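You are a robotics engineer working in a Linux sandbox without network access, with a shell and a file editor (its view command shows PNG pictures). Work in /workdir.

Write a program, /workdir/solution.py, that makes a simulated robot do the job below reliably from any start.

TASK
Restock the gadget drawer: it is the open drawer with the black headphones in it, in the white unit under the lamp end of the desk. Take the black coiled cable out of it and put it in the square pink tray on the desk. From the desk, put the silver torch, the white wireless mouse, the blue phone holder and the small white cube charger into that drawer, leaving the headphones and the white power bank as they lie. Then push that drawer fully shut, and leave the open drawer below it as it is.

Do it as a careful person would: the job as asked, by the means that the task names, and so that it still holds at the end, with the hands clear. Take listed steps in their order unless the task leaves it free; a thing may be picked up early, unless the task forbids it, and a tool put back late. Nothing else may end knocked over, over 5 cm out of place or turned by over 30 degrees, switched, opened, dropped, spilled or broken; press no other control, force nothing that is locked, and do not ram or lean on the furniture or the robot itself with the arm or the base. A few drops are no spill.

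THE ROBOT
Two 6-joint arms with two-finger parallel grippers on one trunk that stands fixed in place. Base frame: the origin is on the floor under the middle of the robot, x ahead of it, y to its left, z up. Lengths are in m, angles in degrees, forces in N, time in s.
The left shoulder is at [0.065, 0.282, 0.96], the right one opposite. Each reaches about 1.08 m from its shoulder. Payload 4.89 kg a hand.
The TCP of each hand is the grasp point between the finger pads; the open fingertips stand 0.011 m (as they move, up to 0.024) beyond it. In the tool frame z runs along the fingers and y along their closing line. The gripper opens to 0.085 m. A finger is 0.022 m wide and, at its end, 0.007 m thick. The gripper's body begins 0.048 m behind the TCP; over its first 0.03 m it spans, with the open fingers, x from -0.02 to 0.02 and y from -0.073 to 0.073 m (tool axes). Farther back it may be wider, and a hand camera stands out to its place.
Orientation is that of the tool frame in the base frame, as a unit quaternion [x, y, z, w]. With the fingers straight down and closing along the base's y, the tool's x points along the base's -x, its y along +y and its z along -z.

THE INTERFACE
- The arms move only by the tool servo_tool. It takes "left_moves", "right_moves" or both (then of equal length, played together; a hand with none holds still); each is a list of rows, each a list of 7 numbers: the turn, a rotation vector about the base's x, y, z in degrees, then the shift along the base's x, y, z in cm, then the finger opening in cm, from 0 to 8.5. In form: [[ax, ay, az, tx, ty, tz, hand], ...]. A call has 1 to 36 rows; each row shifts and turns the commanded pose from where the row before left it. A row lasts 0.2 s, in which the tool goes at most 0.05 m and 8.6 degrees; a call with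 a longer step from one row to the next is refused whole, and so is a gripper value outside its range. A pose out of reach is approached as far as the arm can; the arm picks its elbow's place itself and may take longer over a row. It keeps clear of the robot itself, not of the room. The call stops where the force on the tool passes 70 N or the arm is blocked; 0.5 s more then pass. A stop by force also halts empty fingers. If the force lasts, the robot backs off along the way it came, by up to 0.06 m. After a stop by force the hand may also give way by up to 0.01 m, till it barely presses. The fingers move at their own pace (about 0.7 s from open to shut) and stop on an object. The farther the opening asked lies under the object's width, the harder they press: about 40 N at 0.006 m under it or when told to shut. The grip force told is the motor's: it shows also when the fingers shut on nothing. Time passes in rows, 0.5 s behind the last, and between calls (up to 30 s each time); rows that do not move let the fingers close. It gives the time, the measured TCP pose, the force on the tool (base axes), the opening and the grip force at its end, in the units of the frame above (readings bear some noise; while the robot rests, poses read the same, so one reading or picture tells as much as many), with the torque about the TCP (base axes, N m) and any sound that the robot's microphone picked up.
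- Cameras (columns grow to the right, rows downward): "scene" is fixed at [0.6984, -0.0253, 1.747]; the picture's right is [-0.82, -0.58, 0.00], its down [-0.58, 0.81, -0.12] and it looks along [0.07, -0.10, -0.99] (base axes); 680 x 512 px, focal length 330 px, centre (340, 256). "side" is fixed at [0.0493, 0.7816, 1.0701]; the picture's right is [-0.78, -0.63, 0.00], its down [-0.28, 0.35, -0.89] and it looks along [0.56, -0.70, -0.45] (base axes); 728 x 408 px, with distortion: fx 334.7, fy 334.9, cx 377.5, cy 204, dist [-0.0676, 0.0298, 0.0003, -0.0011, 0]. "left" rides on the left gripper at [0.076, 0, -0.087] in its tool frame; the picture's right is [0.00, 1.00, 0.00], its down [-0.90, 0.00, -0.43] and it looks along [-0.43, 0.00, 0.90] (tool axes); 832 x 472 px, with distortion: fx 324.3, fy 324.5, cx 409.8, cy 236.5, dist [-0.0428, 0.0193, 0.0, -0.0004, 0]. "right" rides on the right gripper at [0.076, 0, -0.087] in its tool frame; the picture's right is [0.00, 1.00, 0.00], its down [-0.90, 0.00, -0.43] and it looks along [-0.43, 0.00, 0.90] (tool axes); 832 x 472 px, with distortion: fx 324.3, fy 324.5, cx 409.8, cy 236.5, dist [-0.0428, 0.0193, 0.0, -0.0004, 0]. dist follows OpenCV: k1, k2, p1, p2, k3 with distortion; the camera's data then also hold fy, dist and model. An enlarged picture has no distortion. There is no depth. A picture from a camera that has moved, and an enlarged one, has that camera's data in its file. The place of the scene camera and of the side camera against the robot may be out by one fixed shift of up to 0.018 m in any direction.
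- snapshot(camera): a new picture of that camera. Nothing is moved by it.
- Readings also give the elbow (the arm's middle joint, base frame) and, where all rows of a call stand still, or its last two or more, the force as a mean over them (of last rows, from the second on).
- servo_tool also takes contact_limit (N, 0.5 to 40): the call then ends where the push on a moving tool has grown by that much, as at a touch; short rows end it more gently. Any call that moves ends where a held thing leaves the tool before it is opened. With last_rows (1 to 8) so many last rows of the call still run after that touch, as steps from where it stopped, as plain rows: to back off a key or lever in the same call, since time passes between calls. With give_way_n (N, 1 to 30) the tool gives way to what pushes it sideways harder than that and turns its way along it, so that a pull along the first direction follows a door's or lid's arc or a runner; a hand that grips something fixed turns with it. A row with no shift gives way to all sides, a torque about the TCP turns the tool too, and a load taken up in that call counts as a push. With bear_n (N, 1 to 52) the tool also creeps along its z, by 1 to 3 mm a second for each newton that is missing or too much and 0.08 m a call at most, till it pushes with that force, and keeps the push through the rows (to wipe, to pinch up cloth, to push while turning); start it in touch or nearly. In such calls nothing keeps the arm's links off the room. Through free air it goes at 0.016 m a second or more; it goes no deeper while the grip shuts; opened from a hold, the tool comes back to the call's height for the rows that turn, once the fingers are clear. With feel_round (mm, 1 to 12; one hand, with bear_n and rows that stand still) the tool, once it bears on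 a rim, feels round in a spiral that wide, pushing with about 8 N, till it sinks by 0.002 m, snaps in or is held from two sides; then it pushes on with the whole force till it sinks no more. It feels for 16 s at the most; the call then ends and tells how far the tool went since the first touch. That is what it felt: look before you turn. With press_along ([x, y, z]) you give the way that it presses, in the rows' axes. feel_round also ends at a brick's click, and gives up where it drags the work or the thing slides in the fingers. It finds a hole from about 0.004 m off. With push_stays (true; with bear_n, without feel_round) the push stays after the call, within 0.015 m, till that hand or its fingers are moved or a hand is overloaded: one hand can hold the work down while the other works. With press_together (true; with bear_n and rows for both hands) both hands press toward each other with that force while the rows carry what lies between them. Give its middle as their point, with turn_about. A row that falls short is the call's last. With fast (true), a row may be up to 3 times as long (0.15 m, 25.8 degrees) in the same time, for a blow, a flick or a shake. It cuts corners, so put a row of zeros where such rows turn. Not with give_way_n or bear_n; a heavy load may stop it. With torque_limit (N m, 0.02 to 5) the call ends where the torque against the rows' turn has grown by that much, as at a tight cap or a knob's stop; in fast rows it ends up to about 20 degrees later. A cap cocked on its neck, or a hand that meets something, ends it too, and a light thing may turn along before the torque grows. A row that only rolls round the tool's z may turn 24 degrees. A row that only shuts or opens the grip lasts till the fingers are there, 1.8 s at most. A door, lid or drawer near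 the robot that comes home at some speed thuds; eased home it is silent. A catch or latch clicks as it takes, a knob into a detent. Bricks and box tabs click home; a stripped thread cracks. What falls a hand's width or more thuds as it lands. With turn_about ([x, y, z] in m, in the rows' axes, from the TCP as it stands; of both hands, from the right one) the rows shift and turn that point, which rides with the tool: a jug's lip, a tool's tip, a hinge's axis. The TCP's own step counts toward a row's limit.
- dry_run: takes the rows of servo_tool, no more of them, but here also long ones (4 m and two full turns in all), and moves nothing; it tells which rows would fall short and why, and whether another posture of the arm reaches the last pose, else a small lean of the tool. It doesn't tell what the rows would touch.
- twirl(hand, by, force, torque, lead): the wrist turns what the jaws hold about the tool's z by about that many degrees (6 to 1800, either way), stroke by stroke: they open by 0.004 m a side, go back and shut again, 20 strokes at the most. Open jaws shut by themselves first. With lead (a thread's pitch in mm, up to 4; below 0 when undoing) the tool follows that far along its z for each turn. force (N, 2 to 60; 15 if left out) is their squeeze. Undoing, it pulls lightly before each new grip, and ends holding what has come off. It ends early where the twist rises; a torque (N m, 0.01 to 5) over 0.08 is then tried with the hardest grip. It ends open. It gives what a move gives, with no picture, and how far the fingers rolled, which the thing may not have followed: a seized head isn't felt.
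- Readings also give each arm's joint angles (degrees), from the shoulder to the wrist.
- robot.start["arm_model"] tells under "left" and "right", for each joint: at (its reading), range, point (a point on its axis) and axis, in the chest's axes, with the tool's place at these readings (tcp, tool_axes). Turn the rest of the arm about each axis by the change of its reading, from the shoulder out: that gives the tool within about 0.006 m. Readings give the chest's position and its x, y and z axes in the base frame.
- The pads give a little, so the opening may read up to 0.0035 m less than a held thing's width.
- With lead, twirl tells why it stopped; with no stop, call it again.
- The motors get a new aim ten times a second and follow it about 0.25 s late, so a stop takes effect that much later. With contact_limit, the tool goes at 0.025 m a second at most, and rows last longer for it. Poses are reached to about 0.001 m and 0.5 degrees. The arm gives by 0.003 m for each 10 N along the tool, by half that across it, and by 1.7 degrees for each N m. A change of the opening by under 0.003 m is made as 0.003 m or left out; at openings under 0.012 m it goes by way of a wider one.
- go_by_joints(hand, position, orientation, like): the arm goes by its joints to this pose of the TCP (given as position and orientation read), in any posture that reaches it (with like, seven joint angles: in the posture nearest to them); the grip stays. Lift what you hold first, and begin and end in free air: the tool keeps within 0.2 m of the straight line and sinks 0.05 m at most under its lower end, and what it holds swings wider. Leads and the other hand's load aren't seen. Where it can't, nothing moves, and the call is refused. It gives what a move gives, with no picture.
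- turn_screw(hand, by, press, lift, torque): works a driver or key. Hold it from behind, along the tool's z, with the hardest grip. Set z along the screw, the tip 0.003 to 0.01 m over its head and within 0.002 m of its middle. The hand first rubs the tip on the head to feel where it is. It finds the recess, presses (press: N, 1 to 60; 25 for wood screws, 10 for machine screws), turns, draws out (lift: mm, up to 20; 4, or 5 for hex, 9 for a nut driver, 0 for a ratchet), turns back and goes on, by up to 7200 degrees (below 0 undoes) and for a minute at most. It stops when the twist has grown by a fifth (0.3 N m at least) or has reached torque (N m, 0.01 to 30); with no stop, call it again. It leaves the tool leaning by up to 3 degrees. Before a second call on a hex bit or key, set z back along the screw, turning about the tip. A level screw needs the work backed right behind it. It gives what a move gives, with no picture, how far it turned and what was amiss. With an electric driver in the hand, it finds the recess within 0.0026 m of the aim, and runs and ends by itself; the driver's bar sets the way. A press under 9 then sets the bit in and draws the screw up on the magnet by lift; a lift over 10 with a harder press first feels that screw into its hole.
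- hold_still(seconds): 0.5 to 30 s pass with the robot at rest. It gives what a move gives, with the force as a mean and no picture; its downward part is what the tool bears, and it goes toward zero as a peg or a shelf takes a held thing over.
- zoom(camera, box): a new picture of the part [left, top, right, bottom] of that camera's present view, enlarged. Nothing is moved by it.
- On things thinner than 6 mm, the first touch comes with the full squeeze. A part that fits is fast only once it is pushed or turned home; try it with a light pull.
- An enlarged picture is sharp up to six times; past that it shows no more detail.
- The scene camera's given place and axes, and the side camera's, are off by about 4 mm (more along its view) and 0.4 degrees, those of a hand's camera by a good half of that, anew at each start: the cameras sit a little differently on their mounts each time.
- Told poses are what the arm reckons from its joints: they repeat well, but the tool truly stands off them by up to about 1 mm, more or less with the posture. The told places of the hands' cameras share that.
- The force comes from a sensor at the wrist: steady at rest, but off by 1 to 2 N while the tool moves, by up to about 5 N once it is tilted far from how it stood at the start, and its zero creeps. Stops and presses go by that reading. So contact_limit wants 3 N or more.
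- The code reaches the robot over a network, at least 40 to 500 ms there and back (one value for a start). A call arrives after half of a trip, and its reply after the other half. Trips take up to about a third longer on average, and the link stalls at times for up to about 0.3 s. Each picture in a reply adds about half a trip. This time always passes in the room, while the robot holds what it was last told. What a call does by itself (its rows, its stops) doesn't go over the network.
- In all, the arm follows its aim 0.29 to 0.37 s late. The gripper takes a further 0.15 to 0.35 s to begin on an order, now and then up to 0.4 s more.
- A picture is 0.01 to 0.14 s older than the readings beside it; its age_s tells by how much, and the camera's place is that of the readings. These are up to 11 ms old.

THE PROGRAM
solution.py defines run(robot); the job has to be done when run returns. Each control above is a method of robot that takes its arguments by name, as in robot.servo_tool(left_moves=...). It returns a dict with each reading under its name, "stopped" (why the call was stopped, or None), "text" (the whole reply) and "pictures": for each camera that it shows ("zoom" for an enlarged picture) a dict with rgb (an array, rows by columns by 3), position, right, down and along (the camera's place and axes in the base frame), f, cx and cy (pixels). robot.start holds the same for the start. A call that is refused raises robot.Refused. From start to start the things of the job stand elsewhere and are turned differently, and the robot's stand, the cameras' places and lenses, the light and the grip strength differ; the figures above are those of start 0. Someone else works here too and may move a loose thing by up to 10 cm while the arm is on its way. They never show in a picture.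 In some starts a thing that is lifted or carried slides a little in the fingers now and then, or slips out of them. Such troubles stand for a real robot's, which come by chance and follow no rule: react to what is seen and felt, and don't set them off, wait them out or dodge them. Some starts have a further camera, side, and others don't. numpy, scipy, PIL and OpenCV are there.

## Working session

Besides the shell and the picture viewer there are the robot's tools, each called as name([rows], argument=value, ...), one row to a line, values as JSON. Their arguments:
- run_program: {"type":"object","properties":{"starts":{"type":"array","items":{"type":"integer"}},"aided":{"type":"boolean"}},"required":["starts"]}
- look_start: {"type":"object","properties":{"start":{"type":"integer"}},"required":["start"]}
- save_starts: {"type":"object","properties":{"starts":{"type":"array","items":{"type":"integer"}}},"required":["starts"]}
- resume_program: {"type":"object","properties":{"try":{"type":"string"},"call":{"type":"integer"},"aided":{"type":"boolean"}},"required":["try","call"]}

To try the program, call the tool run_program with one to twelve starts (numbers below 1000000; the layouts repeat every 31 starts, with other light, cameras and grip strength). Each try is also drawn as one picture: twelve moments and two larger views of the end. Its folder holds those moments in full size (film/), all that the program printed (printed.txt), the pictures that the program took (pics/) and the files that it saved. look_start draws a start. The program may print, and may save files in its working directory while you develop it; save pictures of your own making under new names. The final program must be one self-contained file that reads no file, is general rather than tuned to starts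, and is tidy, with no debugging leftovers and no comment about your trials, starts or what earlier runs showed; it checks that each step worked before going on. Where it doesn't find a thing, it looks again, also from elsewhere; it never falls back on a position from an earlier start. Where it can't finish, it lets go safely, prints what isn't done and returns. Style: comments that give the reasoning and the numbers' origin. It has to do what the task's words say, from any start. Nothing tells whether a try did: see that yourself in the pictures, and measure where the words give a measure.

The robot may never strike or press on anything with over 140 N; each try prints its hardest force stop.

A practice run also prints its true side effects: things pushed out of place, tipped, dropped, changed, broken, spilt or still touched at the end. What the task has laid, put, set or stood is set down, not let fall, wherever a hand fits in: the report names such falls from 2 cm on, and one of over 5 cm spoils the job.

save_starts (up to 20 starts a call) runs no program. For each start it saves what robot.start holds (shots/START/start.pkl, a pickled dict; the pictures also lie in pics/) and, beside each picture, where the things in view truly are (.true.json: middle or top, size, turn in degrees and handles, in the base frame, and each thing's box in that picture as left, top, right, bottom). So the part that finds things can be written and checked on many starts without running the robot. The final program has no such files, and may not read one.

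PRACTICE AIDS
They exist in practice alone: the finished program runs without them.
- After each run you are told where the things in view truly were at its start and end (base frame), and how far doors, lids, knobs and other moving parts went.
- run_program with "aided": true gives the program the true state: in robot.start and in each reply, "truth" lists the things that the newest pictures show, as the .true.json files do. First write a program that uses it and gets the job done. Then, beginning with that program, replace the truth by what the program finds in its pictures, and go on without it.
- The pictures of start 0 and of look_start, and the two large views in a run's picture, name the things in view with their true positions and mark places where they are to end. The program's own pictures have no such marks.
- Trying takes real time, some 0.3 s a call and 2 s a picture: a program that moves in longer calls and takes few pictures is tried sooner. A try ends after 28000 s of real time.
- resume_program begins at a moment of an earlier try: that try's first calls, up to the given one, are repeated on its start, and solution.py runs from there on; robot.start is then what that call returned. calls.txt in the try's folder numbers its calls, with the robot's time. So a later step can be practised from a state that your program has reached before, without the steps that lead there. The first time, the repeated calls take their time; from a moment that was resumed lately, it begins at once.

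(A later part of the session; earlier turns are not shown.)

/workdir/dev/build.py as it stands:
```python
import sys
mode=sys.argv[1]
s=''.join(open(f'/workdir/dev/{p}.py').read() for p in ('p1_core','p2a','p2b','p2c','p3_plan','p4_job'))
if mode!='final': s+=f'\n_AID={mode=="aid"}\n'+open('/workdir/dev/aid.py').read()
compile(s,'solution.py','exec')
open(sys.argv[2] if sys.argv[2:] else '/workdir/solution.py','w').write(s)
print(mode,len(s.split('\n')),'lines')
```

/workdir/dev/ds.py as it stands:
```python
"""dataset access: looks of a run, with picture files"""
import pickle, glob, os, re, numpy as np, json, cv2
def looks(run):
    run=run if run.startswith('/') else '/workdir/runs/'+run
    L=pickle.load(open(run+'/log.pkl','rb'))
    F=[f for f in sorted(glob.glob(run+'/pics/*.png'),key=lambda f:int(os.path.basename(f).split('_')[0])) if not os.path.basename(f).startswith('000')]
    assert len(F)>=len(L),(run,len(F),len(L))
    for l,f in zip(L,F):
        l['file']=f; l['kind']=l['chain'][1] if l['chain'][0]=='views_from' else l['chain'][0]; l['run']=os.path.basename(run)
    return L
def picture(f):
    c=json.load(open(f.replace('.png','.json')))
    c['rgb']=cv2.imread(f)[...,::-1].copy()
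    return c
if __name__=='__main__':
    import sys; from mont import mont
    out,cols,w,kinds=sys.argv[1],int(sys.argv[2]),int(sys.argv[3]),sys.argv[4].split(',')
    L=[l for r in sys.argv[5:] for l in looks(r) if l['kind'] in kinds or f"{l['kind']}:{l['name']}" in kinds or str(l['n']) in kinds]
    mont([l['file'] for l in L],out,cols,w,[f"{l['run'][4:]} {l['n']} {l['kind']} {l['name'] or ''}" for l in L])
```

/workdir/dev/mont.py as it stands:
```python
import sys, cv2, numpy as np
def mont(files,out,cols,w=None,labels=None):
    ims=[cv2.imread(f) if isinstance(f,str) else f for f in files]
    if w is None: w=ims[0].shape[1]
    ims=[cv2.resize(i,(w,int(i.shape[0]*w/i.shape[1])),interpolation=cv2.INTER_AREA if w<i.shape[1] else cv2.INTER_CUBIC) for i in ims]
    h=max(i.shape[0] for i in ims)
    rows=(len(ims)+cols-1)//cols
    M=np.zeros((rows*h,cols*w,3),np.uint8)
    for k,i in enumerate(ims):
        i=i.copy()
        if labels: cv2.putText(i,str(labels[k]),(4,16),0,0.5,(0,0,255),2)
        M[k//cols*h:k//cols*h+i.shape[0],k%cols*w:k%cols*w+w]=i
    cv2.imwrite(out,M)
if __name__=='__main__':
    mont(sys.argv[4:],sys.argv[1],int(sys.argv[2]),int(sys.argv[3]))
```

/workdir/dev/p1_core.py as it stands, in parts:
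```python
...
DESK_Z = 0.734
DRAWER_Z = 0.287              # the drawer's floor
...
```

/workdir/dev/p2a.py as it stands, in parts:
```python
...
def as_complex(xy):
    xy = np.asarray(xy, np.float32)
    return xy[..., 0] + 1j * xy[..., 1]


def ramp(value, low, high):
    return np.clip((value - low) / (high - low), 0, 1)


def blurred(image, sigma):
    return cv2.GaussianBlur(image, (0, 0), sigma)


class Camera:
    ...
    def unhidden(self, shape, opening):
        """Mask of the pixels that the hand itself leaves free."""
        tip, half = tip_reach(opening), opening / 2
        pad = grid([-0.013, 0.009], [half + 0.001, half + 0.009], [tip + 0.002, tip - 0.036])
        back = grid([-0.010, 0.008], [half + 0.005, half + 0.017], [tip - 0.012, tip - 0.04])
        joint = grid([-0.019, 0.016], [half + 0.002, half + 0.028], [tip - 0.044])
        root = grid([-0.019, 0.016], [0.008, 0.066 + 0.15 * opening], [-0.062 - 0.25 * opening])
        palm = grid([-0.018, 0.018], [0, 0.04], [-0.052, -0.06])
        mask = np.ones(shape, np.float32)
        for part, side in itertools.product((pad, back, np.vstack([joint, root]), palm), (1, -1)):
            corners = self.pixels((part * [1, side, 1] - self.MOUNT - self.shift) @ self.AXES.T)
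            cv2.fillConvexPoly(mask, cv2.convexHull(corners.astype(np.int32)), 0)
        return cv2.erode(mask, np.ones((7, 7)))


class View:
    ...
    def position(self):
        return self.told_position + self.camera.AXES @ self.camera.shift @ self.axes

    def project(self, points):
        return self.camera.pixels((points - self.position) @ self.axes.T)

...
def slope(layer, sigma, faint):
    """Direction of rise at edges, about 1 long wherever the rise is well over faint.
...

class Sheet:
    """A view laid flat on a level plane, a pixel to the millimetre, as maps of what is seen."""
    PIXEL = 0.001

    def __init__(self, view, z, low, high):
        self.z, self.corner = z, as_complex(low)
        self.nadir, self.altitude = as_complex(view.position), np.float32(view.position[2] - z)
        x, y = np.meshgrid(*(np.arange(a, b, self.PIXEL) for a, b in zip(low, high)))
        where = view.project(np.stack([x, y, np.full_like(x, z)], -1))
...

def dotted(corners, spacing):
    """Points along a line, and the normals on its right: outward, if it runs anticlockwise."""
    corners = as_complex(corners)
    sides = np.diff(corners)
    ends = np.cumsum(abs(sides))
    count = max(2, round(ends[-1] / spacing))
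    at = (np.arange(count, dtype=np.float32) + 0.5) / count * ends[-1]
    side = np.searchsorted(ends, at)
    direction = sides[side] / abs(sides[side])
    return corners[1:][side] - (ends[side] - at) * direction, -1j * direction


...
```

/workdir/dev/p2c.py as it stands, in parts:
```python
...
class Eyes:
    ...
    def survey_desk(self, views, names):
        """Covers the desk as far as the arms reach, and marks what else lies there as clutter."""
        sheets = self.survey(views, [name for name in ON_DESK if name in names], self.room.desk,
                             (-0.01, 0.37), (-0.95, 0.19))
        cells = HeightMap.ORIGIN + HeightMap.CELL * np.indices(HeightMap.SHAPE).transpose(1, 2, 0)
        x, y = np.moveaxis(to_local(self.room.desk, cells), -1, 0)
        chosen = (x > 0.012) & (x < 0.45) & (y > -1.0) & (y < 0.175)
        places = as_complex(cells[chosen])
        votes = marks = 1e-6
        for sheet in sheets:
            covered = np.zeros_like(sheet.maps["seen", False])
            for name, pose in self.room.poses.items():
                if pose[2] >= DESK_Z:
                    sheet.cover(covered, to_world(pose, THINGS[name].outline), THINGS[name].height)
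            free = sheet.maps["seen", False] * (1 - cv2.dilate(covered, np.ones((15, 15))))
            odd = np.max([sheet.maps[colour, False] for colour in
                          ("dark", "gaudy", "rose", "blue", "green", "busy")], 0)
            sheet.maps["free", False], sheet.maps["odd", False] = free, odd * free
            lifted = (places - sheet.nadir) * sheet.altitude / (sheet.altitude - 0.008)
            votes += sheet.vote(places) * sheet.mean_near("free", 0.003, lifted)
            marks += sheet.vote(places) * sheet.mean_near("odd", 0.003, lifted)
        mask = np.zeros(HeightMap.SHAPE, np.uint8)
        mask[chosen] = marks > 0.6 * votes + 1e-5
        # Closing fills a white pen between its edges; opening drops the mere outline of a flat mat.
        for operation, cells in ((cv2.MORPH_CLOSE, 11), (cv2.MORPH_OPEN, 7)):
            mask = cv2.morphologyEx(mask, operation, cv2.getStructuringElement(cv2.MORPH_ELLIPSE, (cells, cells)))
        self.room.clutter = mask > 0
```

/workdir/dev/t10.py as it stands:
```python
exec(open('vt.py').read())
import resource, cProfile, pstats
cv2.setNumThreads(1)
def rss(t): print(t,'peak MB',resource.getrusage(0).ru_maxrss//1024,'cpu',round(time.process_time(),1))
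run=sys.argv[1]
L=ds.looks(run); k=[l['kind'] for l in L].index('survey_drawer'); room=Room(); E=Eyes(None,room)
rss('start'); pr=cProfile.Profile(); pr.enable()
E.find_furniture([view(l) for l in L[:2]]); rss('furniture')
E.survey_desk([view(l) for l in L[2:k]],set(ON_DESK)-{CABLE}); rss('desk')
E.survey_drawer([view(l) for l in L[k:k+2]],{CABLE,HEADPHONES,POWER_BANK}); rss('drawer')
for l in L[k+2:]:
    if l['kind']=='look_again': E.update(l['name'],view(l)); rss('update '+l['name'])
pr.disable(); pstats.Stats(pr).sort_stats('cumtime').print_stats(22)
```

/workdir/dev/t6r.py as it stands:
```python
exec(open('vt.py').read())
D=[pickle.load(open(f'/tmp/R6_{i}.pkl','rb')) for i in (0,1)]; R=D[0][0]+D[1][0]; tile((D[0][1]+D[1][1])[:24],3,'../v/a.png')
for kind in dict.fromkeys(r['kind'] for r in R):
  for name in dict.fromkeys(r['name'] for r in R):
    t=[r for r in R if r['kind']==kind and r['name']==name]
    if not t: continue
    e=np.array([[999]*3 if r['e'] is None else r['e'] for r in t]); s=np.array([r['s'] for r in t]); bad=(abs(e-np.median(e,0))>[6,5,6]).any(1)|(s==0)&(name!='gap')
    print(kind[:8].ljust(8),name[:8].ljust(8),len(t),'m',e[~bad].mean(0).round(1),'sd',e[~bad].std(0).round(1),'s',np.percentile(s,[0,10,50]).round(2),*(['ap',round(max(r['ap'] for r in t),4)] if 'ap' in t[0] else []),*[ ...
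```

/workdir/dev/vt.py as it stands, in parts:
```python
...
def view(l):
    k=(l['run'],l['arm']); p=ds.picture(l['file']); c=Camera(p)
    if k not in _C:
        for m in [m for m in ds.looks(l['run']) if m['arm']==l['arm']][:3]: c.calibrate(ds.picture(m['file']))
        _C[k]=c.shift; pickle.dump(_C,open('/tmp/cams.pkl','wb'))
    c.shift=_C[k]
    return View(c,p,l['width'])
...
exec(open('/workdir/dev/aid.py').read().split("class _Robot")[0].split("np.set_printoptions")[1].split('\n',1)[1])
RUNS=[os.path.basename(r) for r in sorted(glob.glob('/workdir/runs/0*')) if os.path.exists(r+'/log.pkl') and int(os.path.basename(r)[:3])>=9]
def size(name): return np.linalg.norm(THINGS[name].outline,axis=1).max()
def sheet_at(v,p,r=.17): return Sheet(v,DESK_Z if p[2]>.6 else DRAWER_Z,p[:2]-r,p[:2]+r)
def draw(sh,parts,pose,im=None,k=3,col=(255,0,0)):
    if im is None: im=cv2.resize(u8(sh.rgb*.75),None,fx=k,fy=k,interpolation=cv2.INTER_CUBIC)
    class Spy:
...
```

```bash
cd /workdir/dev; export OMP_NUM_THREADS=1; cp p2a.py /tmp/p2a_bak.py; cp p2c.py /tmp/p2c_bak.py
python3 - <<'E'
s=open('p2a.py').read()
a=s.index('class Sheet:'); b=s.index('def dotted(')
new='''def features(rgb):
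    """Named maps of a picture, from 0 to 1. White is about 1 in the picture."""
    grey = rgb.mean(2)
    band = blurred(grey, 1.5) - blurred(grey, 7)
    yield "glow", np.clip(band / (np.sqrt(blurred(band * band, 6)) + 0.008), -1, 1)
    # Thin lines are what a closing or an opening takes out of the picture.
    closed = cv2.morphologyEx(grey, cv2.MORPH_CLOSE, np.ones((9, 9)))
    yield "seam", blurred(ramp(1 - grey / (closed + 0.01), 0.06, 0.25), 0.7)
    closed = cv2.morphologyEx(grey, cv2.MORPH_CLOSE, np.ones((5, 5)))
    yield "groove", blurred(ramp(closed - grey, 0.02, 0.07), 0.7)
    opened = cv2.morphologyEx(grey, cv2.MORPH_OPEN, np.ones((5, 5)))
    yield "glint", blurred(ramp(grey - opened, 0.012, 0.05), 0.7)
    red, green, blue = cv2.split(blurred(rgb, 0.8))
    top = np.maximum(np.maximum(red, green), blue)
    scale = top + 0.1
    colourful = (top - np.minimum(np.minimum(red, green), blue)) / scale
    yield "dark", ramp(top, 0.62, 0.42)
    yield "tint", ramp(colourful, 0.09, 0.17)
    yield "gaudy", ramp(colourful, 0.35, 0.45)
    yield "blue", ramp((blue - red) / scale, 0.2, 0.35)
    yield "pink", ramp((red - green) / scale, 0.07, 0.16)
    yield "rose", ramp((np.minimum(red, blue) - green) / scale, 0.015, 0.045)
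    yield "green", ramp((green - np.maximum(red, blue)) / scale, 0.06, 0.16)
    yield "seen", np.ones_like(grey)


class Sheet:
    """A view laid flat on a level plane, a pixel to the millimetre, as maps of what is seen.

    Each map also has a soft copy, in which a rough search in steps of some millimetres still
    finds things. Maps are kept as bytes: those of a whole desk would else fill a gigabyte.
    """
    PIXEL = 0.001
    ZERO, ONE = 128, 120
    OPPOSITE = {"darker": "brighter", "cooler": "warmer"}

    def __init__(self, view, z, low, high):
        self.z, self.corner = z, as_complex(low)
        self.nadir, self.altitude = as_complex(view.position), np.float32(view.position[2] - z)
        xs, ys = (np.arange(a, b, self.PIXEL) for a, b in zip(low, high))
        where = np.concatenate([view.project(np.stack(np.broadcast_arrays(xs, band[:, None], z), -1))
                                for band in np.array_split(ys, 8)])
        rgb = cv2.remap(view.rgb, where, None, cv2.INTER_LINEAR, borderMode=cv2.BORDER_REPLICATE)
        self.seen = cv2.erode(cv2.remap(view.unhidden, where, None, cv2.INTER_NEAREST),
                              np.ones((5, 5), np.uint8))
        self.maps = {}
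        for name, layer in features(rgb):
            self.keep(name, False, layer)
            self.keep(name, True, blurred(layer, 2))
        for soft, sigma in ((False, 1.2), (True, 2.4)):
            brighter = slope(rgb.mean(2), sigma, 0.004)
            self.keep("brighter", soft, brighter)
            self.keep("warmer", soft, slope(rgb[..., 0] - rgb[..., 2], sigma, 0.008))
            self.keep("busy", soft, ramp(cv2.dilate(abs(brighter), np.ones((3, 3))), 0.4, 0.8))
            if not soft:
                # With its angle doubled, a slope no longer tells the bright side from the dark.
                doubled = brighter ** 2 / (abs(brighter) + 0.05)
            self.keep("edge", soft, blurred(doubled.real, 2 * soft + 0.6)
                      + 1j * blurred(doubled.imag, 2 * soft + 0.6))

    def keep(self, name, kind, layer):
        channels = (layer * self.seen)[..., None].view(np.float32)
        self.maps[name, kind] = cv2.convertScaleAbs(channels, alpha=self.ONE, beta=self.ZERO)

    def whole(self, name):
        return (self.maps[name, False] - np.float32(self.ZERO)) / self.ONE

    def read(self, name, places, kind=False):
        """A map's values at a table of places, given from the point under the camera."""
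        if name in self.OPPOSITE:
            return -self.read(self.OPPOSITE[name], places, kind)
        where = ((places + (self.nadir - self.corner)) * (1 / self.PIXEL)).astype(np.complex64)
        values = cv2.remap(self.maps[name, kind], where[..., None].view(np.float32), None,
                           cv2.INTER_LINEAR, borderValue=(self.ZERO,) * 4)
        values = (values - np.float32(self.ZERO)) * (1 / self.ONE)
        return values.view(np.complex64)[..., 0] if values.ndim == 3 else values

    def mean_near(self, name, side, places):
        """A map's mean in squares round some places."""
        if (name, side) not in self.maps:
            self.maps[name, side] = cv2.blur(self.maps[name, False], (int(side / self.PIXEL),) * 2)
        padded = np.pad(places, (0, -len(places) % 100)).reshape(-1, 100)     # for cv2.remap
        return self.read(name, padded, side).ravel()[:len(places)]

    def vote(self, places):
        """How much this view counts at some places: near views count most."""
        places = places - self.nadir
        distance = abs(places) ** 2 + self.altitude ** 2
        return (0.02 + self.mean_near("seen", 0.04, places)) / distance ** 2

    def cover(self, layer, outline, height):
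        """Paints into a layer what an upright thing covers."""
        zooms = np.array([[1], [self.altitude / (self.altitude - height)]])
        places = (as_complex(outline) - self.nadir) * zooms + self.nadir - self.corner
        pixels = np.c_[places.real.ravel(), places.imag.ravel()] / self.PIXEL
        cv2.fillConvexPoly(layer, cv2.convexHull(pixels.astype(np.int32)), 1)


'''
s=s[:a]+new+s[b:]
s=s.replace("mask = np.ones(shape, np.float32)","mask = np.ones(shape, np.uint8)")
open('p2a.py','w').write(s)
s=open('p2c.py').read()
s=s.replace('''np.zeros_like(sheet.maps["seen", False])''','np.zeros_like(sheet.seen)')
s=s.replace('''            free = sheet.maps["seen", False] * (1 - cv2.dilate(covered, np.ones((15, 15))))
            odd = np.max([sheet.maps[colour, False] for colour in
                          ("dark", "gaudy", "rose", "blue", "green", "busy")], 0)
            sheet.maps["free", False], sheet.maps["odd", False] = free, odd * free
''','''            free = np.float32(1) - cv2.dilate(covered, np.ones((15, 15)))
            sheet.keep("free", False, free)
            sheet.keep("odd", False, free * np.max([sheet.whole(colour) for colour in
                                                    ("dark", "gaudy", "rose", "blue", "green", "busy")], 0))
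''')
open('p2c.py','w').write(s)
s=open('vt.py').read()
s=s.replace("def sheet_at(v,p,r=.17): return Sheet(v,DESK_Z if p[2]>.6 else DRAWER_Z,p[:2]-r,p[:2]+r)","""def sheet_at(v,p,r=.17):
    z=DESK_Z if p[2]>.6 else DRAWER_Z; sh=Sheet(v,z,p[:2]-r,p[:2]+r)
    x,y=np.meshgrid(*(np.arange(a,b,.001) for a,b in zip(p[:2]-r,p[:2]+r))); sh.rgb=cv2.remap(v.rgb,v.project(np.stack([x,y,np.full_like(x,z)],-1)),None,cv2.INTER_LINEAR); return sh""")
open('vt.py','w').write(s)
E
python3 t10.py 013_start22 | cut -c1-150 | head -32
```

```text
start peak MB 80 cpu 0.6
furniture peak MB 256 cpu 3.1
desk peak MB 457 cpu 25.7
drawer peak MB 457 cpu 28.6
update cable peak MB 457 cpu 29.0
update torch peak MB 457 cpu 30.6
update torch peak MB 457 cpu 30.8
update mouse peak MB 457 cpu 31.5
update holder peak MB 457 cpu 31.7
update charger peak MB 457 cpu 32.3
update charger peak MB 457 cpu 32.8
         1489725 function calls (1487110 primitive calls) in 36.390 seconds

   Ordered by: cumulative time
   List reduced from 289 to 22 due to restriction <22>

   ncalls  tottime  percall  cumtime  percall filename:lineno(function)
       18    0.338    0.019   28.473    1.582 <string>:304(best_fits)
       18    0.007    0.000   27.401    1.522 <string>:87(find)
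        2    0.001    0.000   27.020   13.510 <string>:183(survey)
     1454    2.382    0.002   24.258    0.017 <string>:273(likeness)
        1    0.015    0.015   23.786   23.786 <string>:204(survey_desk)
    13799    4.772    0.000   13.750    0.001 <string>:245(rate)
69962/67347    2.166    0.000   11.552    0.000 <string>:192(read)
    67437    9.220    0.000    9.220    0.000 {remap}
    17054    1.185    0.000    7.141    0.000 <string>:268(rate)
       37    0.186    0.005    5.827    0.157 <string>:161(__init__)
        7    0.000    0.000    4.782    0.683 <string>:137(update)
    66473    4.726    0.000    4.726    0.000 {method 'reduce' of 'numpy.ufunc' objects}
    62761    0.073    0.000    4.713    0.000 {method 'mean' of 'numpy.ndarray' objects}
        8    0.001    0.000    3.855    0.482 <string>:107(find_near)
```

```bash
cd /workdir/dev; export OMP_NUM_THREADS=1; sed -i 's/and int(os.path.basename(r)\[:3\])>=9\]/and 9<=int(os.path.basename(r)[:3])<=int(os.environ.get("LAST",12))]/' vt.py; (timeout 560 python3 t6.py 0 2 > /tmp/o0 2>&1 & timeout 560 python3 t6.py 1 2 > /tmp/o1 2>&1; wait); cat /tmp/o0 /tmp/o1; python3 t6r.py
```

```text
010_start3 39 cable still_there False moved True 0.09 0.0153
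012_start20 39 cable still_there False moved True 0.04 0.0043
011_start12 181 look_again REFRESH cable [-15.5 -16.4  -3.6] true err [ 0.   0.  -0.6] 0.66
011_start8 77 torch still_there False moved True 0.16 0.0056
survey   cable    24 m [0.6 0.3 0.5] sd [1.  1.  0.4] s [0.67 0.72 0.77]
survey   torch    24 m [-0.4 -0.8  0.4] sd [0.7 0.9 0.4] s [0.39 0.55 0.64]
survey   mouse    24 m [ 0.1 -0.  -0.1] sd [0.8 0.8 0.5] s [0.51 0.53 0.7 ]
survey   holder   24 m [ 0.  -0.1 -0.4] sd [0.7 0.9 0.6] s [0.69 0.73 0.78]
survey   charger  24 m [ 0.6 -0.4 -0.2] sd [0.9 0.8 1. ] s [0.36 0.43 0.56]
survey   tray     24 m [-1.7 -0.4  0. ] sd [0.9 0.7 0.1] s [0.57 0.62 0.67]
survey   headphon 24 m [ 1.  -0.7  0.2] sd [1.  0.7 0.3] s [0.52 0.53 0.55]
survey   power ba 24 m [-0.4 -0.7 -0. ] sd [1.  0.7 0.2] s [0.59 0.72 0.77]
survey   mug      24 m [-23.4   2.1  -0.1] sd [2.3 2.  0.3] s [0.56 0.59 0.6 ]
survey   bottle   24 m [ 2.1 -1.4 -0. ] sd [1.3 1.  0.3] s [0.89 0.9  0.92]
look_aga cable    28 m [0.9 0.2 0.5] sd [1.4 0.8 0.6] s [0.49 0.65 0.74]
look_aga torch    50 m [-0.4 -0.4  0.4] sd [1.  0.7 0.8] s [0.45 0.65 0.81]
look_aga mouse    41 m [-0.1  0.1 -0. ] sd [0.7 0.6 0.4] s [0.58 0.7  0.77]
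look_aga holder   22 m [ 0.1  0.1 -0.2] sd [0.8 0.6 0.7] s [0.81 0.82 0.83]
look_aga charger  26 m [ 0.8 -0.3  0.2] sd [1.  0.8 0.9] s [0.62 0.71 0.81]
approach cable    25 m [0.7 0.1 1. ] sd [1.4 0.8 1.2] s [0.39 0.57 0.64] ap 0.0081
approach torch    48 m [-0.7 -0.4  0.5] sd [1.  0.6 0.6] s [0.62 0.69 0.79] ap 0.0045
approach mouse    41 m [-0.4  0.1 -0.2] sd [0.9 0.6 0.4] s [0.65 0.71 0.77] ap 0.002
approach holder   22 m [-0.   0.2 -0.1] sd [0.8 0.7 0.5] s [0.79 0.8  0.82] ap 0.0016
approach charger  26 m [ 0.6 -0.2  0.2] sd [1.2 0.8 0.9] s [0.48 0.7  0.79] ap 0.0018
lay      cable    24 m [0.3 0.4 0.9] sd [1.4 1.3 2.2] s [0.2  0.28 0.51] ('1_8', 45, [2.0, -1.0, -5.0], 0.27)
release  cable    24 m [0.9 0.2 0. ] sd [1.6 1.1 1.2] s [0.47 0.52 0.62]
release  torch    46 m [-0.5 -0.5  0.3] sd [1.  0.8 0.5] s [0.62 0.72 0.91]
release  mouse    32 m [ 0.2 -0.1  0. ] sd [0.8 0.7 0.5] s [0.69 0.72 0.74]
release  holder   21 m [-0.4 -0.1  0.2] sd [1.4 0.8 0.8] s [0.66 0.73 0.75]
release  charger  25 m [ 0.4 -0.2  0.6] sd [1.3 0.8 1.2] s [0.39 0.52 0.68]
shut_dra gap      20 m [0.2 0.  0. ] sd [1.1 0.  0. ] s [0. 0. 0.]
```

```bash
cd /workdir; python3 dev/build.py log; grep -v "^      note \(survey\|confirm\|update\)" runs/014_start28/trace.txt | cut -c1-200; grep -A12 Trouble runs/014_start18/trace.txt | cut -c1-200
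```

```text
log 1790 lines
[4] t=4.2 find_furniture True
[36] t=58.2 still_there cable True
[39] t=66.4 take cable left stance [0.507 0.236 0.317] [ -0. -14.   0.] open 0.037 w 0.013 cost 0.6 gripw 0.0124
      release cable [ 0.868 -0.124  0.738 12.   ] early 0.0059
[56] t=118.8 still_there torch True
[59] t=128.6 take torch right stance [ 0.865 -0.453  0.763] [-67.  14.   0.] open 0.054 w 0.03 cost 0.3 gripw 0.0297
      release torch [  0.838   0.066   0.734 179.75 ] early 0.0003
[75] t=163.1 still_there torch True
[78] t=172.6 take torch left stance [0.836 0.066 0.761] [-1.  0.  1.] open 0.054 w 0.03 cost 0.0 gripw 0.0297
      release torch [  0.472   0.264   0.287 179.75 ] early 0.0006
[92] t=205.6 still_there mouse True
   [95] t=214.9 left at [0.8067, -0.235, 0.7982] F [-0.8, -0.8, -1.1] w 0.0473 | stopped in row 4 (left hand): the held thing left the tool; the commanded pose is now the measu []
Trouble: the white wireless mouse slipped out of the fingers
[123] t=270.2 still_there mouse True
[126] t=279.6 take mouse left stance [ 0.81  -0.24   0.767] [-89.  21.  14.] open 0.084 w 0.06 cost 4.2 gripw 0.0589
      release mouse [ 0.585  0.198  0.287 -0.25 ] early 0.0077
[141] t=432.2 still_there holder True
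[144] t=440.4 take holder left stance [ 0.79  -0.002  0.759] [43. -0.  0.] open 0.070 w 0.046 cost 0.0 gripw 0.0464
      release holder [  0.466   0.204   0.287 269.75 ] early -0.0002
[161] t=482.7 still_there charger True
[164] t=491.0 take charger right stance [0.951 0.028 0.763] [61. 35. -0.] open 0.052 w 0.028 cost 2.0 gripw 0.0281
      release charger [  0.818  -0.004   0.734 299.75 ] early 0.0001
[180] t=524.1 still_there charger True
[183] t=532.4 take charger left stance [ 0.82  -0.006  0.764] [120. -14.   0.] open 0.052 w 0.028 cost 0.7 gripw 0.0281
      release charger [  0.585   0.09    0.287 269.75 ] early -0.0002
   [206] t=605.0 left at [0.7256, 0.198, 0.3602] F [-1.9, 0.7, 0.0] w 0.0 | stopped in row 32 (left hand): the force on the tool changed by as much as was asked; the comma ['heard: thud']
[208] t=608.7 drawer_gap 1.734723475976807e-17
[208] t=608.7 shut_drawer 
The drawer is restocked and shut.
Trouble: the white wireless mouse slipped out of the fingers
      note survey mouse [  0.797   0.088   0.734 112.347] 0.69 ok err [ 1.5 -1.   0.   0.3]
      note update mouse [  0.796   0.089   0.734 112.313] 0.69 ok err [0.5 0.  0.  0.3]
[144] t=444.7 still_there mouse True
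[147] t=452.8 take mouse left stance [0.796 0.087 0.76 ] [-68.  14.  -0.] open 0.084 w 0.06 cost 0.3 gripw 0.0592
      release mouse [  0.584   0.198   0.287 180.   ] early -0.0002
      note confirm mouse [  0.585   0.196   0.287 179.485] 0.72 ok err [ 0.5 -0.5  0.  -0.5]
      note update holder [ 0.78   0.004  0.734 57.806] 0.84 ok err [ 1.  -0.5  0.   0.8]
[161] t=483.0 still_there holder True
[164] t=490.6 take holder left stance [0.78  0.004 0.759] [58.  0. -0.] open 0.070 w 0.046 cost 0.0 gripw 0.0465
      release holder [  0.464   0.204   0.287 270.   ] early -0.0003
      note confirm holder [  0.465   0.204   0.287 270.   ] 0.76 ok err [ 1.  -0.5  0.   0. ]
      note update charger [  0.93    0.047   0.734 135.875] 0.72 ok err [ 0.  -0.5  0.  -0.1]
```

run_program(starts=[25,26,29,30,1,13], aided=true)

```text
start 25: the program ran to its end; ended at 358 s after 172 calls; force stops 0; side effects: none; picture: runs/015_start25/film.png
truly, at the start (base frame, m): coiled cable middle [0.41, 0.381, 0.294], turned 29.0 degrees; pink tray top [0.875, -0.02, 0.737], turned -90.0 degrees; torch middle [0.922, -0.214, 0.756], turned -65.0 degrees; inside of the left unit middle drawer top [0.625, 0.3, 0.287], turned -90.0 degrees; white wireless mouse middle [0.771, -0.155, 0.751], turned 96.0 degrees; blue phone holder middle [0.989, 0.111, 0.745], turned 39.0 degrees; small white charger middle [0.881, 0.166, 0.747], turned 61.0 degrees; left unit middle drawer middle [0.608, 0.3, 0.331], slid to 0.41 (shut 0.0, open 0.42); lid middle [0.99, 0.41, 0.944], turned -90.0 degrees; sticky notes middle [0.84, 0.38, 0.739], turned -82.0 degrees; wireless mouse scroll wheel middle [0.768, -0.128, 0.756], turned to 0.0 degrees (shut 0.0, open 360.0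); water bottle middle [0.99, 0.41, 0.84], turned -90.0 degrees; marker pen middle [0.87, 0.24, 0.743], turned -20.0 degrees; pink tray middle [0.875, -0.02, 0.749], turned -90.0 degrees; mug middle [1.05, 0.3, 0.781], turned 50.0 degrees
truly, at the end (base frame, m): coiled cable middle [0.879, -0.018, 0.745], turned 137.0 degrees; pink tray top [0.875, -0.02, 0.737], turned -90.0 degrees; torch middle [0.889, 0.369, 0.306], turned -2.0 degrees; white wireless mouse middle [1.0, 0.299, 0.304], turned -179.0 degrees; blue phone holder middle [0.884, 0.306, 0.298], turned 92.0 degrees; small white charger middle [1.008, 0.193, 0.3], turned -90.0 degrees; left unit middle drawer middle [1.018, 0.3, 0.331], slid to 0.0 (shut 0.0, open 0.42)
truly, parts that move: left unit middle drawer slides from 0 (shut) to 420 (open) mm: 410 at the start, -0 to 410 on the way, 0 at the end; wireless mouse scroll wheel turns from 0 (shut) to 360 (open) degrees: 0 at the start, 0 to 0 on the way, -0 at the end; tester key slides from 0 (shut) to 2 (open) mm: -0 at the start, -0 to -0 on the way, -0 at the end; battery charger switch slides from 0 (shut) to 12 (open) mm: 0 at the start, 0 to 0 on the way, 0 at the end; left unit second drawer slides from 0 (shut) to 420 (open) mm: 401.3 at the start, 401.3 to 401.3 on the way, 401.3 at the end; waste bin bail turns from 0 (shut) to 120 (open) degrees: -0 at the start, -0 to -0 on the way, -0 at the end; left unit top drawer slides from 0 (shut) to 420 (open) mm: 0 at the start, 0 to 0 on the way, 0 at the end; left unit fourth drawer slides from 0 (shut) to 420 (open) mm: 0 at the start, 0 to 0 on the way, 0 at the end
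The drawer is restocked and shut.

start 26: the program ran to its end; ended at 360 s after 162 calls; force stops 0; side effects: none; picture: runs/015_start26/film.png
truly, at the start (base frame, m): coiled cable middle [0.387, 0.228, 0.294], turned 166.0 degrees; pink tray top [0.825, -0.12, 0.737], turned -90.0 degrees; torch middle [0.831, -0.416, 0.756], turned -129.0 degrees; inside of the left unit middle drawer top [0.575, 0.2, 0.287], turned -90.0 degrees; white wireless mouse middle [0.765, -0.25, 0.751], turned -90.0 degrees; blue phone holder middle [0.919, 0.035, 0.745], turned 75.0 degrees; small white charger middle [0.708, 0.06, 0.747], turned 149.0 degrees; left unit middle drawer middle [0.558, 0.2, 0.331], slid to 0.41 (shut 0.0, open 0.42); wireless mouse scroll wheel middle [0.765, -0.277, 0.756], turned to 0.0 degrees (shut 0.0, open 360.0); lid middle [0.94, 0.31, 0.944], turned -90.0 degrees; pink tray middle [0.825, -0.12, 0.749], turned -90.0 degrees; sticky notes middle [0.79, 0.28, 0.739], turned -82.0 degrees; water bottle middle [0.94, 0.31, 0.84], turned -90.0 degrees; marker pen middle [0.82, 0.14, 0.743], turned -20.0 degrees; mug middle [1.0, 0.2, 0.781], turned 50.0 degrees
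truly, at the end (base frame, m): coiled cable middle [0.816, -0.124, 0.745], turned -24.0 degrees; pink tray top [0.825, -0.12, 0.737], turned -90.0 degrees; torch middle [0.846, 0.264, 0.309], turned 179.0 degrees; white wireless mouse middle [0.955, 0.199, 0.304], turned -3.0 degrees; blue phone holder middle [0.835, 0.198, 0.298], turned 0.0 degrees; small white charger middle [0.956, 0.092, 0.3], turned -90.0 degrees; left unit middle drawer middle [0.968, 0.2, 0.331], slid to -0.0 (shut 0.0, open 0.42)
truly, parts that move: left unit middle drawer slides from 0 (shut) to 420 (open) mm: 410 at the start, -0 to 410 on the way, -0 at the end; wireless mouse scroll wheel turns from 0 (shut) to 360 (open) degrees: 0 at the start, 0 to 0 on the way, 0 at the end; tester key slides from 0 (shut) to 2 (open) mm: -0 at the start, -0 to -0 on the way, -0 at the end; battery charger switch slides from 0 (shut) to 12 (open) mm: 0 at the start, 0 to 0 on the way, 0 at the end; left unit second drawer slides from 0 (shut) to 420 (open) mm: 401.3 at the start, 401.3 to 401.3 on the way, 401.3 at the end; lavalier microphone box lid turns from 0 (shut) to 170 (open) degrees: -0 at the start, -0 to -0 on the way, -0 at the end; waste bin bail turns from 0 (shut) to 120 (open) degrees: -0 at the start, -0 to -0 on the way, -0 at the end; left unit top drawer slides from 0 (shut) to 420 (open) mm: 0 at the start, 0 to 0 on the way, 0 at the end
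The drawer is restocked and shut.

start 29: the program ran to its end; ended at 377 s after 162 calls; force stops 0; side effects: none; picture: runs/015_start29/film.png
truly, at the start (base frame, m): coiled cable middle [0.465, 0.293, 0.294], turned -94.0 degrees; pink tray top [0.875, -0.07, 0.737], turned -90.0 degrees; torch middle [0.96, -0.418, 0.756], turned -89.0 degrees; inside of the left unit middle drawer top [0.625, 0.25, 0.287], turned -90.0 degrees; white wireless mouse middle [0.797, -0.279, 0.751], turned -97.0 degrees; blue phone holder middle [0.861, 0.04, 0.745], turned 90.0 degrees; small white charger middle [0.963, 0.114, 0.747], turned -161.0 degrees; left unit middle drawer middle [0.608, 0.25, 0.331], slid to 0.41 (shut 0.0, open 0.42); wireless mouse scroll wheel middle [0.794, -0.306, 0.756], turned to 0.0 degrees (shut 0.0, open 360.0); sticky notes middle [0.84, 0.33, 0.739], turned -82.0 degrees; pink tray middle [0.875, -0.07, 0.749], turned -90.0 degrees; marker pen middle [0.87, 0.19, 0.743], turned -20.0 degrees; lid middle [0.99, 0.36, 0.944], turned -90.0 degrees
truly, at the end (base frame, m): coiled cable middle [0.871, -0.071, 0.745], turned -31.0 degrees; pink tray top [0.875, -0.07, 0.737], turned -90.0 degrees; torch middle [0.897, 0.315, 0.309], turned 180.0 degrees; white wireless mouse middle [1.001, 0.245, 0.304], turned -6.0 degrees; blue phone holder middle [0.891, 0.255, 0.298], turned -92.0 degrees; small white charger middle [0.999, 0.177, 0.3], turned 180.0 degrees; left unit middle drawer middle [1.018, 0.25, 0.331], slid to -0.0 (shut 0.0, open 0.42)
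truly, parts that move: left unit middle drawer slides from 0 (shut) to 420 (open) mm: 410 at the start, -0 to 410 on the way, -0 at the end; wireless mouse scroll wheel turns from 0 (shut) to 360 (open) degrees: 0 at the start, 0 to 0 on the way, 0 at the end; tester key slides from 0 (shut) to 2 (open) mm: -0 at the start, -0 to -0 on the way, -0 at the end; battery charger switch slides from 0 (shut) to 12 (open) mm: 0 at the start, 0 to 0 on the way, 0 at the end; left unit second drawer slides from 0 (shut) to 420 (open) mm: 401.3 at the start, 401.3 to 401.3 on the way, 401.3 at the end; waste bin bail turns from 0 (shut) to 120 (open) degrees: -0 at the start, -0 to -0 on the way, -0 at the end; left unit top drawer slides from 0 (shut) to 420 (open) mm: 0 at the start, 0 to 0 on the way, 0 at the end; left unit fourth drawer slides from 0 (shut) to 420 (open) mm: 0 at the start, 0 to 0 on the way, 0 at the end
The drawer is restocked and shut.

start 30: the program ran to its end; ended at 404 s after 202 calls; force stops 0; side effects: none; picture: runs/015_start30/film.png
truly, at the start (base frame, m): coiled cable middle [0.549, 0.288, 0.294], turned 96.0 degrees; pink tray top [0.875, -0.07, 0.737], turned -90.0 degrees; torch middle [0.809, -0.371, 0.756], turned 172.0 degrees; inside of the left unit middle drawer top [0.625, 0.25, 0.287], turned -90.0 degrees; white wireless mouse middle [0.897, -0.264, 0.751], turned -140.0 degrees; blue phone holder middle [0.812, 0.045, 0.745], turned -64.0 degrees; small white charger middle [0.989, -0.151, 0.747], turned -149.0 degrees; left unit middle drawer middle [0.608, 0.25, 0.331], slid to 0.41 (shut 0.0, open 0.42); wireless mouse scroll wheel middle [0.876, -0.282, 0.756], turned to 0.0 degrees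 (shut 0.0, open 360.0); pink tray middle [0.875, -0.07, 0.749], turned -90.0 degrees; sticky notes middle [0.84, 0.33, 0.739], turned -82.0 degrees
truly, at the end (base frame, m): coiled cable middle [0.868, -0.066, 0.745], turned -29.0 degrees; pink tray top [0.875, -0.07, 0.737], turned -90.0 degrees; torch middle [0.9, 0.314, 0.309], turned 179.0 degrees; white wireless mouse middle [0.996, 0.254, 0.304], turned 180.0 degrees; blue phone holder middle [0.887, 0.256, 0.298], turned 90.0 degrees; left unit middle drawer middle [1.018, 0.25, 0.331], slid to 0.0 (shut 0.0, open 0.42)
truly, parts that move: left unit middle drawer slides from 0 (shut) to 420 (open) mm: 410 at the start, -0 to 410 on the way, 0 at the end; wireless mouse scroll wheel turns from 0 (shut) to 360 (open) degrees: 0 at the start, 0 to 0 on the way, 0 at the end; tester key slides from 0 (shut) to 2 (open) mm: -0 at the start, -0 to -0 on the way, -0 at the end; battery charger switch slides from 0 (shut) to 12 (open) mm: 0 at the start, 0 to 0 on the way, 0 at the end; left unit second drawer slides from 0 (shut) to 420 (open) mm: 401.3 at the start, 401.3 to 401.3 on the way, 401.3 at the end; lavalier microphone box lid turns from 0 (shut) to 170 (open) degrees: -0 at the start, -0 to -0 on the way, -0 at the end; left unit fourth drawer slides from 0 (shut) to 420 (open) mm: 0 at the start, 0 to 0 on the way, 0 at the end; waste bin bail turns from 0 (shut) to 120 (open) degrees: -0 at the start, -0 to -0 on the way, -0 at the end
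The drawer is restocked and shut.

start 1: the program ran to its end; ended at 439 s after 220 calls; force stops 0; side effects: none; picture: runs/015_start1/film.png
truly, at the start (base frame, m): coiled cable middle [0.431, 0.217, 0.294], turned -11.0 degrees; pink tray top [0.875, -0.12, 0.737], turned -90.0 degrees; torch middle [0.797, -0.379, 0.756], turned 150.0 degrees; inside of the left unit middle drawer top [0.625, 0.2, 0.287], turned -90.0 degrees; white wireless mouse middle [0.791, -0.256, 0.751], turned 174.0 degrees; blue phone holder middle [0.779, 0.037, 0.745], turned -169.0 degrees; small white charger middle [0.764, -0.096, 0.747], turned 179.0 degrees; left unit middle drawer middle [0.608, 0.2, 0.331], slid to 0.41 (shut 0.0, open 0.42); wireless mouse scroll wheel middle [0.764, -0.253, 0.756], turned to 0.0 degrees (shut 0.0, open 360.0); sticky notes middle [0.84, 0.28, 0.739], turned -82.0 degrees; pink tray middle [0.875, -0.12, 0.749], turned -90.0 degrees; marker pen middle [0.87, 0.14, 0.743], turned -20.0 degrees
truly, at the end (base frame, m): coiled cable middle [0.881, -0.119, 0.745], turned 150.0 degrees; pink tray top [0.875, -0.12, 0.737], turned -90.0 degrees; torch middle [0.91, 0.264, 0.309], turned 179.0 degrees; white wireless mouse middle [1.016, 0.192, 0.304], turned -179.0 degrees; blue phone holder middle [0.885, 0.199, 0.298], turned 89.0 degrees; small white charger middle [1.005, 0.091, 0.3], turned -90.0 degrees; left unit middle drawer middle [1.018, 0.2, 0.331], slid to 0.0 (shut 0.0, open 0.42)
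truly, parts that move: left unit middle drawer slides from 0 (shut) to 420 (open) mm: 410 at the start, -0 to 410 on the way, 0 at the end; wireless mouse scroll wheel turns from 0 (shut) to 360 (open) degrees: 0 at the start, 0 to 0 on the way, 0 at the end; tester key slides from 0 (shut) to 2 (open) mm: -0 at the start, -0 to -0 on the way, -0 at the end; battery charger switch slides from 0 (shut) to 12 (open) mm: 0 at the start, 0 to 0 on the way, 0 at the end; left unit second drawer slides from 0 (shut) to 420 (open) mm: 401.3 at the start, 401.3 to 401.3 on the way, 401.3 at the end; lavalier microphone box lid turns from 0 (shut) to 170 (open) degrees: -0 at the start, -0 to -0 on the way, -0 at the end; waste bin bail turns from 0 (shut) to 120 (open) degrees: -0 at the start, -0 to -0 on the way, -0 at the end; left unit top drawer slides from 0 (shut) to 420 (open) mm: 0 at the start, 0 to 0 on the way, 0 at the end
Trouble: the white wireless mouse slipped out of the fingers
Trouble: the white wireless mouse slipped out of the fingers
The drawer is restocked and shut.

start 13: the program ran to its end; ended at 427 s after 193 calls; force stops 0; side effects: none; picture: runs/015_start13/film.png
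truly, at the start (base frame, m): coiled cable middle [0.462, 0.387, 0.294], turned -91.0 degrees; pink tray top [0.925, -0.02, 0.737], turned -90.0 degrees; torch middle [0.927, -0.426, 0.756], turned 93.0 degrees; inside of the left unit middle drawer top [0.675, 0.3, 0.287], turned -90.0 degrees; white wireless mouse middle [0.894, -0.256, 0.751], turned 36.0 degrees; blue phone holder middle [0.927, 0.116, 0.745], turned 47.0 degrees; small white charger middle [0.989, 0.316, 0.747], turned -75.0 degrees; left unit middle drawer middle [0.658, 0.3, 0.331], slid to 0.41 (shut 0.0, open 0.42); sticky notes middle [0.89, 0.38, 0.739], turned -82.0 degrees; lid middle [1.04, 0.41, 0.944], turned -90.0 degrees; marker pen middle [0.92, 0.24, 0.743], turned -20.0 degrees; water bottle middle [1.04, 0.41, 0.84], turned -90.0 degrees
truly, at the end (base frame, m): coiled cable middle [0.934, -0.014, 0.745], turned 145.0 degrees; pink tray top [0.925, -0.02, 0.737], turned -90.0 degrees; torch middle [0.936, 0.366, 0.309], turned 0.0 degrees; white wireless mouse middle [1.059, 0.3, 0.304], turned 0.0 degrees; blue phone holder middle [0.937, 0.306, 0.298], turned 90.0 degrees; small white charger middle [1.046, 0.229, 0.3], turned 0.0 degrees; left unit middle drawer middle [1.068, 0.3, 0.331], slid to 0.0 (shut 0.0, open 0.42)
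truly, parts that move: left unit middle drawer slides from 0 (shut) to 420 (open) mm: 410 at the start, -0 to 410 on the way, 0 at the end; wireless mouse scroll wheel turns from 0 (shut) to 360 (open) degrees: 0 at the start, 0 to 0 on the way, -0 at the end; tester key slides from 0 (shut) to 2 (open) mm: -0 at the start, -0 to -0 on the way, -0 at the end; battery charger switch slides from 0 (shut) to 12 (open) mm: 0 at the start, 0 to 0 on the way, 0 at the end; left unit second drawer slides from 0 (shut) to 420 (open) mm: 401.3 at the start, 401.3 to 401.3 on the way, 401.3 at the end; lavalier microphone box lid turns from 0 (shut) to 170 (open) degrees: -0 at the start, -0 to -0 on the way, -0 at the end; waste bin bail turns from 0 (shut) to 120 (open) degrees: -0 at the start, -0 to -0 on the way, -0 at the end; left unit top drawer slides from 0 (shut) to 420 (open) mm: 0 at the start, 0 to 0 on the way, 0 at the end
The drawer is restocked and shut.
```

```bash
cd /workdir; grep -v "^      note \(survey\|confirm\|update\)" runs/015_start1/trace.txt | cut -c1-200 | sed -n 8,24p; grep -h "charger" runs/015_start30/trace.txt | tail -4; for r in runs/01[0-5]*; do [ -f $r/trace.txt ] && grep -A1 -E "take mouse|still_there mouse" $r/trace.txt | grep -E "take mouse|left the tool" | sed "s|^|${r#runs/} |" | sed -E 's/stance \[[^]]*\]//; s/\| stopped in (row [0-9]+).*/\1 LEFT/; s/F \[[^]]*\]//' | cut -c1-130; done
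```

```text
[75] t=144.9 still_there torch True
[78] t=152.6 take torch left stance [ 0.845 -0.002  0.763] [20.  7. -0.] open 0.054 w 0.03 cost 0.1 gripw 0.0296
      release torch [  0.487   0.265   0.287 180.   ] early 0.0003
[93] t=183.0 still_there mouse True
[96] t=190.9 take mouse left stance [ 0.786 -0.251  0.769] [ -7.  28. -14.] open 0.084 w 0.06 cost 4.3 gripw 0.0552
Trouble: the white wireless mouse slipped out of the fingers
[114] t=221.7 still_there mouse True
[117] t=229.0 take mouse left stance [0.578 0.176 0.311] [-92.   7.  -0.] open 0.084 w 0.06 cost 0.3 gripw 0.0596
   [119] t=231.0 left at [0.5732, 0.1809, 0.4507] F [0.3, -0.2, -0.7] w 0.0472 | stopped in row 5 (left hand): the held thing left the tool; the commanded pose is now the measu []
Trouble: the white wireless mouse slipped out of the fingers
[134] t=250.7 still_there mouse True
[137] t=258.2 take mouse left stance [0.577 0.184 0.312] [-97.   7.  -0.] open 0.084 w 0.06 cost 2.1 gripw 0.058
      release mouse [  0.595   0.193   0.287 180.   ] early 0.0
[151] t=283.1 still_there holder True
[154] t=289.9 take holder left stance [0.779 0.037 0.759] [11. -0.  0.] open 0.070 w 0.046 cost 0.0 gripw 0.046
      release holder [  0.463   0.199   0.287 270.   ] early 0.0025
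[171] t=324.8 still_there charger True
[176] t=333.6 take charger left stance [0.807 0.046 0.761] [ 0. -0. -0.] open 0.052 w 0.028 cost 0.0 gripw 0.0281
      release charger [  0.578   0.159   0.287 270.01 ] early 0.0002
      note confirm charger [  0.577   0.16    0.287 271.091] 0.32 REJECTED err [-1.   0.   0.   1.1]
      note confirm charger [  0.573   0.04    0.287 270.668] 0.38 REJECTED err [  -5.  -120.5    0.     0.7]
011_start10 [97] t=184.4 take mouse left  [ -9.  14. -14.] open 0.085 w 0.061 cost 4.6 gripw 0.0552
011_start11 [99] t=162.4 take mouse right  [-20.   0.  -0.] open 0.085 w 0.061 cost 0.0 gripw 0.0605
011_start11 [118] t=199.0 take mouse left  [-40.  14.  -0.] open 0.078 w 0.061 cost 1.2 gripw 0.0605
011_start12 [100] t=167.4 take mouse right  [21. -0.  0.] open 0.085 w 0.061 cost 0.0 gripw 0.06
011_start12 [119] t=200.0 take mouse left  [-41.  14.  -0.] open 0.085 w 0.061 cost 0.6 gripw 0.06
011_start12    [121] t=202.3 left at [0.73, -0.0343, 0.8149]  w 0.0481 row 7 LEFT
011_start12 [246] t=387.0 take mouse left  [ 94.  14. -14.] open 0.085 w 0.061 cost 7.6 gripw 0.0557
011_start2 [97] t=157.0 take mouse left  [-90.   7.   0.] open 0.085 w 0.061 cost 0.1 gripw 0.0607
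011_start4 [100] t=159.8 take mouse right  [75.  0.  0.] open 0.085 w 0.061 cost 0.0 gripw 0.0605
011_start4 [119] t=192.1 take mouse left  [-40.  14.   0.] open 0.085 w 0.061 cost 0.7 gripw 0.0608
011_start5 [98] t=154.5 take mouse left  [-90.  14.   8.] open 0.085 w 0.061 cost 1.8 gripw 0.0584
011_start6 [97] t=154.9 take mouse left  [-90.   7.  -0.] open 0.085 w 0.061 cost 0.1 gripw 0.0608
011_start7 [98] t=173.8 take mouse left  [-90.  21.   7.] open 0.085 w 0.061 cost 1.5 gripw 0.0592
011_start8 [108] t=183.8 take mouse right  [-36.   0.   0.] open 0.085 w 0.061 cost 0.0 gripw 0.0609
011_start8 [127] t=219.8 take mouse left  [-99.   0.  -0.] open 0.085 w 0.061 cost 0.0 gripw 0.0609
011_start9 [96] t=177.7 take mouse right  [34.  0.  0.] open 0.085 w 0.061 cost 0.0 gripw 0.0603
011_start9 [115] t=213.4 take mouse left  [80.  0. -0.] open 0.085 w 0.061 cost 0.0 gripw 0.0603
012_start14 [99] t=176.6 take mouse left  [-113.   14.    7.] open 0.084 w 0.06 cost 1.2 gripw 0.0573
012_start15 [101] t=190.0 take mouse right  [80.  0.  0.] open 0.084 w 0.06 cost 0.0 gripw 0.0608
012_start15 [120] t=230.3 take mouse left  [40. 14. -0.] open 0.084 w 0.06 cost 0.6 gripw 0.0599
012_start16 [99] t=170.9 take mouse left  [-43.  14.   0.] open 0.084 w 0.06 cost 0.3 gripw 0.0601
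012_start17 [133] t=249.4 take mouse left  [-94.  21.   7.] open 0.084 w 0.06 cost 2.0 gripw 0.0575
012_start18 [271] t=400.8 take mouse right  [-40.  14.  -0.] open 0.084 w 0.06 cost 0.3 gripw 0.0587
012_start18 [290] t=436.1 take mouse left  [-121.    0.    7.] open 0.084 w 0.06 cost 0.8 gripw 0.0587
012_start19 [99] t=187.9 take mouse left  [-90.   7.   7.] open 0.084 w 0.06 cost 1.1 gripw 0.0589
012_start2 [99] t=169.0 take mouse left  [-90.   7.   0.] open 0.084 w 0.06 cost 0.1 gripw 0.0604
012_start20 [142] t=244.4 take mouse left  [-82.  14.   0.] open 0.084 w 0.06 cost 0.3 gripw 0.06
012_start20    [144] t=247.2 left at [0.7589, -0.0452, 0.8145]  w 0.0473 row 8 LEFT
012_start20 [176] t=300.3 take mouse left  [-79.   0.  -0.] open 0.084 w 0.06 cost 0.0 gripw 0.0609
012_start21 [129] t=215.9 take mouse right  [51. -0.  0.] open 0.084 w 0.06 cost 0.0 gripw 0.0608
012_start21 [148] t=251.3 take mouse left  [100.  -0.   0.] open 0.084 w 0.06 cost 0.1 gripw 0.0608
013_start22 [99] t=183.1 take mouse left  [-72.  14.  14.] open 0.084 w 0.06 cost 3.7 gripw 0.054
013_start24 [101] t=208.1 take mouse right  [-10.   0.  -1.] open 0.077 w 0.06 cost 1.0 gripw 0.0605
013_start24 [120] t=240.9 take mouse left  [-40.   7.  -0.] open 0.084 w 0.06 cost 1.1 gripw 0.0601
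014_start18 [97] t=232.8 take mouse right  [-34.   0.   0.] open 0.084 w 0.06 cost 0.0 gripw 0.0607
014_start18    [116] t=274.0 left at [0.7968, 0.089, 0.7883]  w 0.0467 row 4 LEFT
014_start18 [147] t=452.8 take mouse left  [-68.  14.  -0.] open 0.084 w 0.06 cost 0.3 gripw 0.0592
014_start20 [99] t=357.4 take mouse left  [-82.  14.  -0.] open 0.084 w 0.06 cost 0.3 gripw 0.0603
014_start27 [99] t=229.8 take mouse left  [-51.  28.   0.] open 0.084 w 0.06 cost 1.6 gripw 0.06
014_start28    [95] t=214.9 left at [0.8067, -0.235, 0.7982]  w 0.0473 row 4 LEFT
014_start28 [126] t=279.6 take mouse left  [-89.  21.  14.] open 0.084 w 0.06 cost 4.2 gripw 0.0589
015_start1 [96] t=190.9 take mouse left  [ -7.  28. -14.] open 0.084 w 0.06 cost 4.3 gripw 0.0552
015_start1 [117] t=229.0 take mouse left  [-92.   7.  -0.] open 0.084 w 0.06 cost 0.3 gripw 0.0596
015_start1    [119] t=231.0 left at [0.5732, 0.1809, 0.4507]  w 0.0472 row 5 LEFT
015_start1 [137] t=258.2 take mouse left  [-97.   7.  -0.] open 0.084 w 0.06 cost 2.1 gripw 0.058
015_start13 [110] t=230.2 take mouse right  [35. -7. -7.] open 0.084 w 0.06 cost 1.0 gripw 0.0585
015_start13 [129] t=266.4 take mouse left  [-20.  21.  -0.] open 0.077 w 0.06 cost 1.5 gripw 0.0599
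015_start25 [108] t=207.6 take mouse left  [-85.   7.   0.] open 0.084 w 0.06 cost 0.1 gripw 0.0596
015_start26 [99] t=203.9 take mouse left  [-90.  14.   7.] open 0.084 w 0.06 cost 1.7 gripw 0.0588
015_start29 [99] t=216.3 take mouse left  [-96.  21.  14.] open 0.084 w 0.06 cost 6.3 gripw 0.058
015_start30 [101] t=194.8 take mouse right  [40. 14. -0.] open 0.084 w 0.06 cost 0.3 gripw 0.0596
015_start30 [120] t=228.9 take mouse left  [39. 14. -0.] open 0.084 w 0.06 cost 0.3 gripw 0.0592
```

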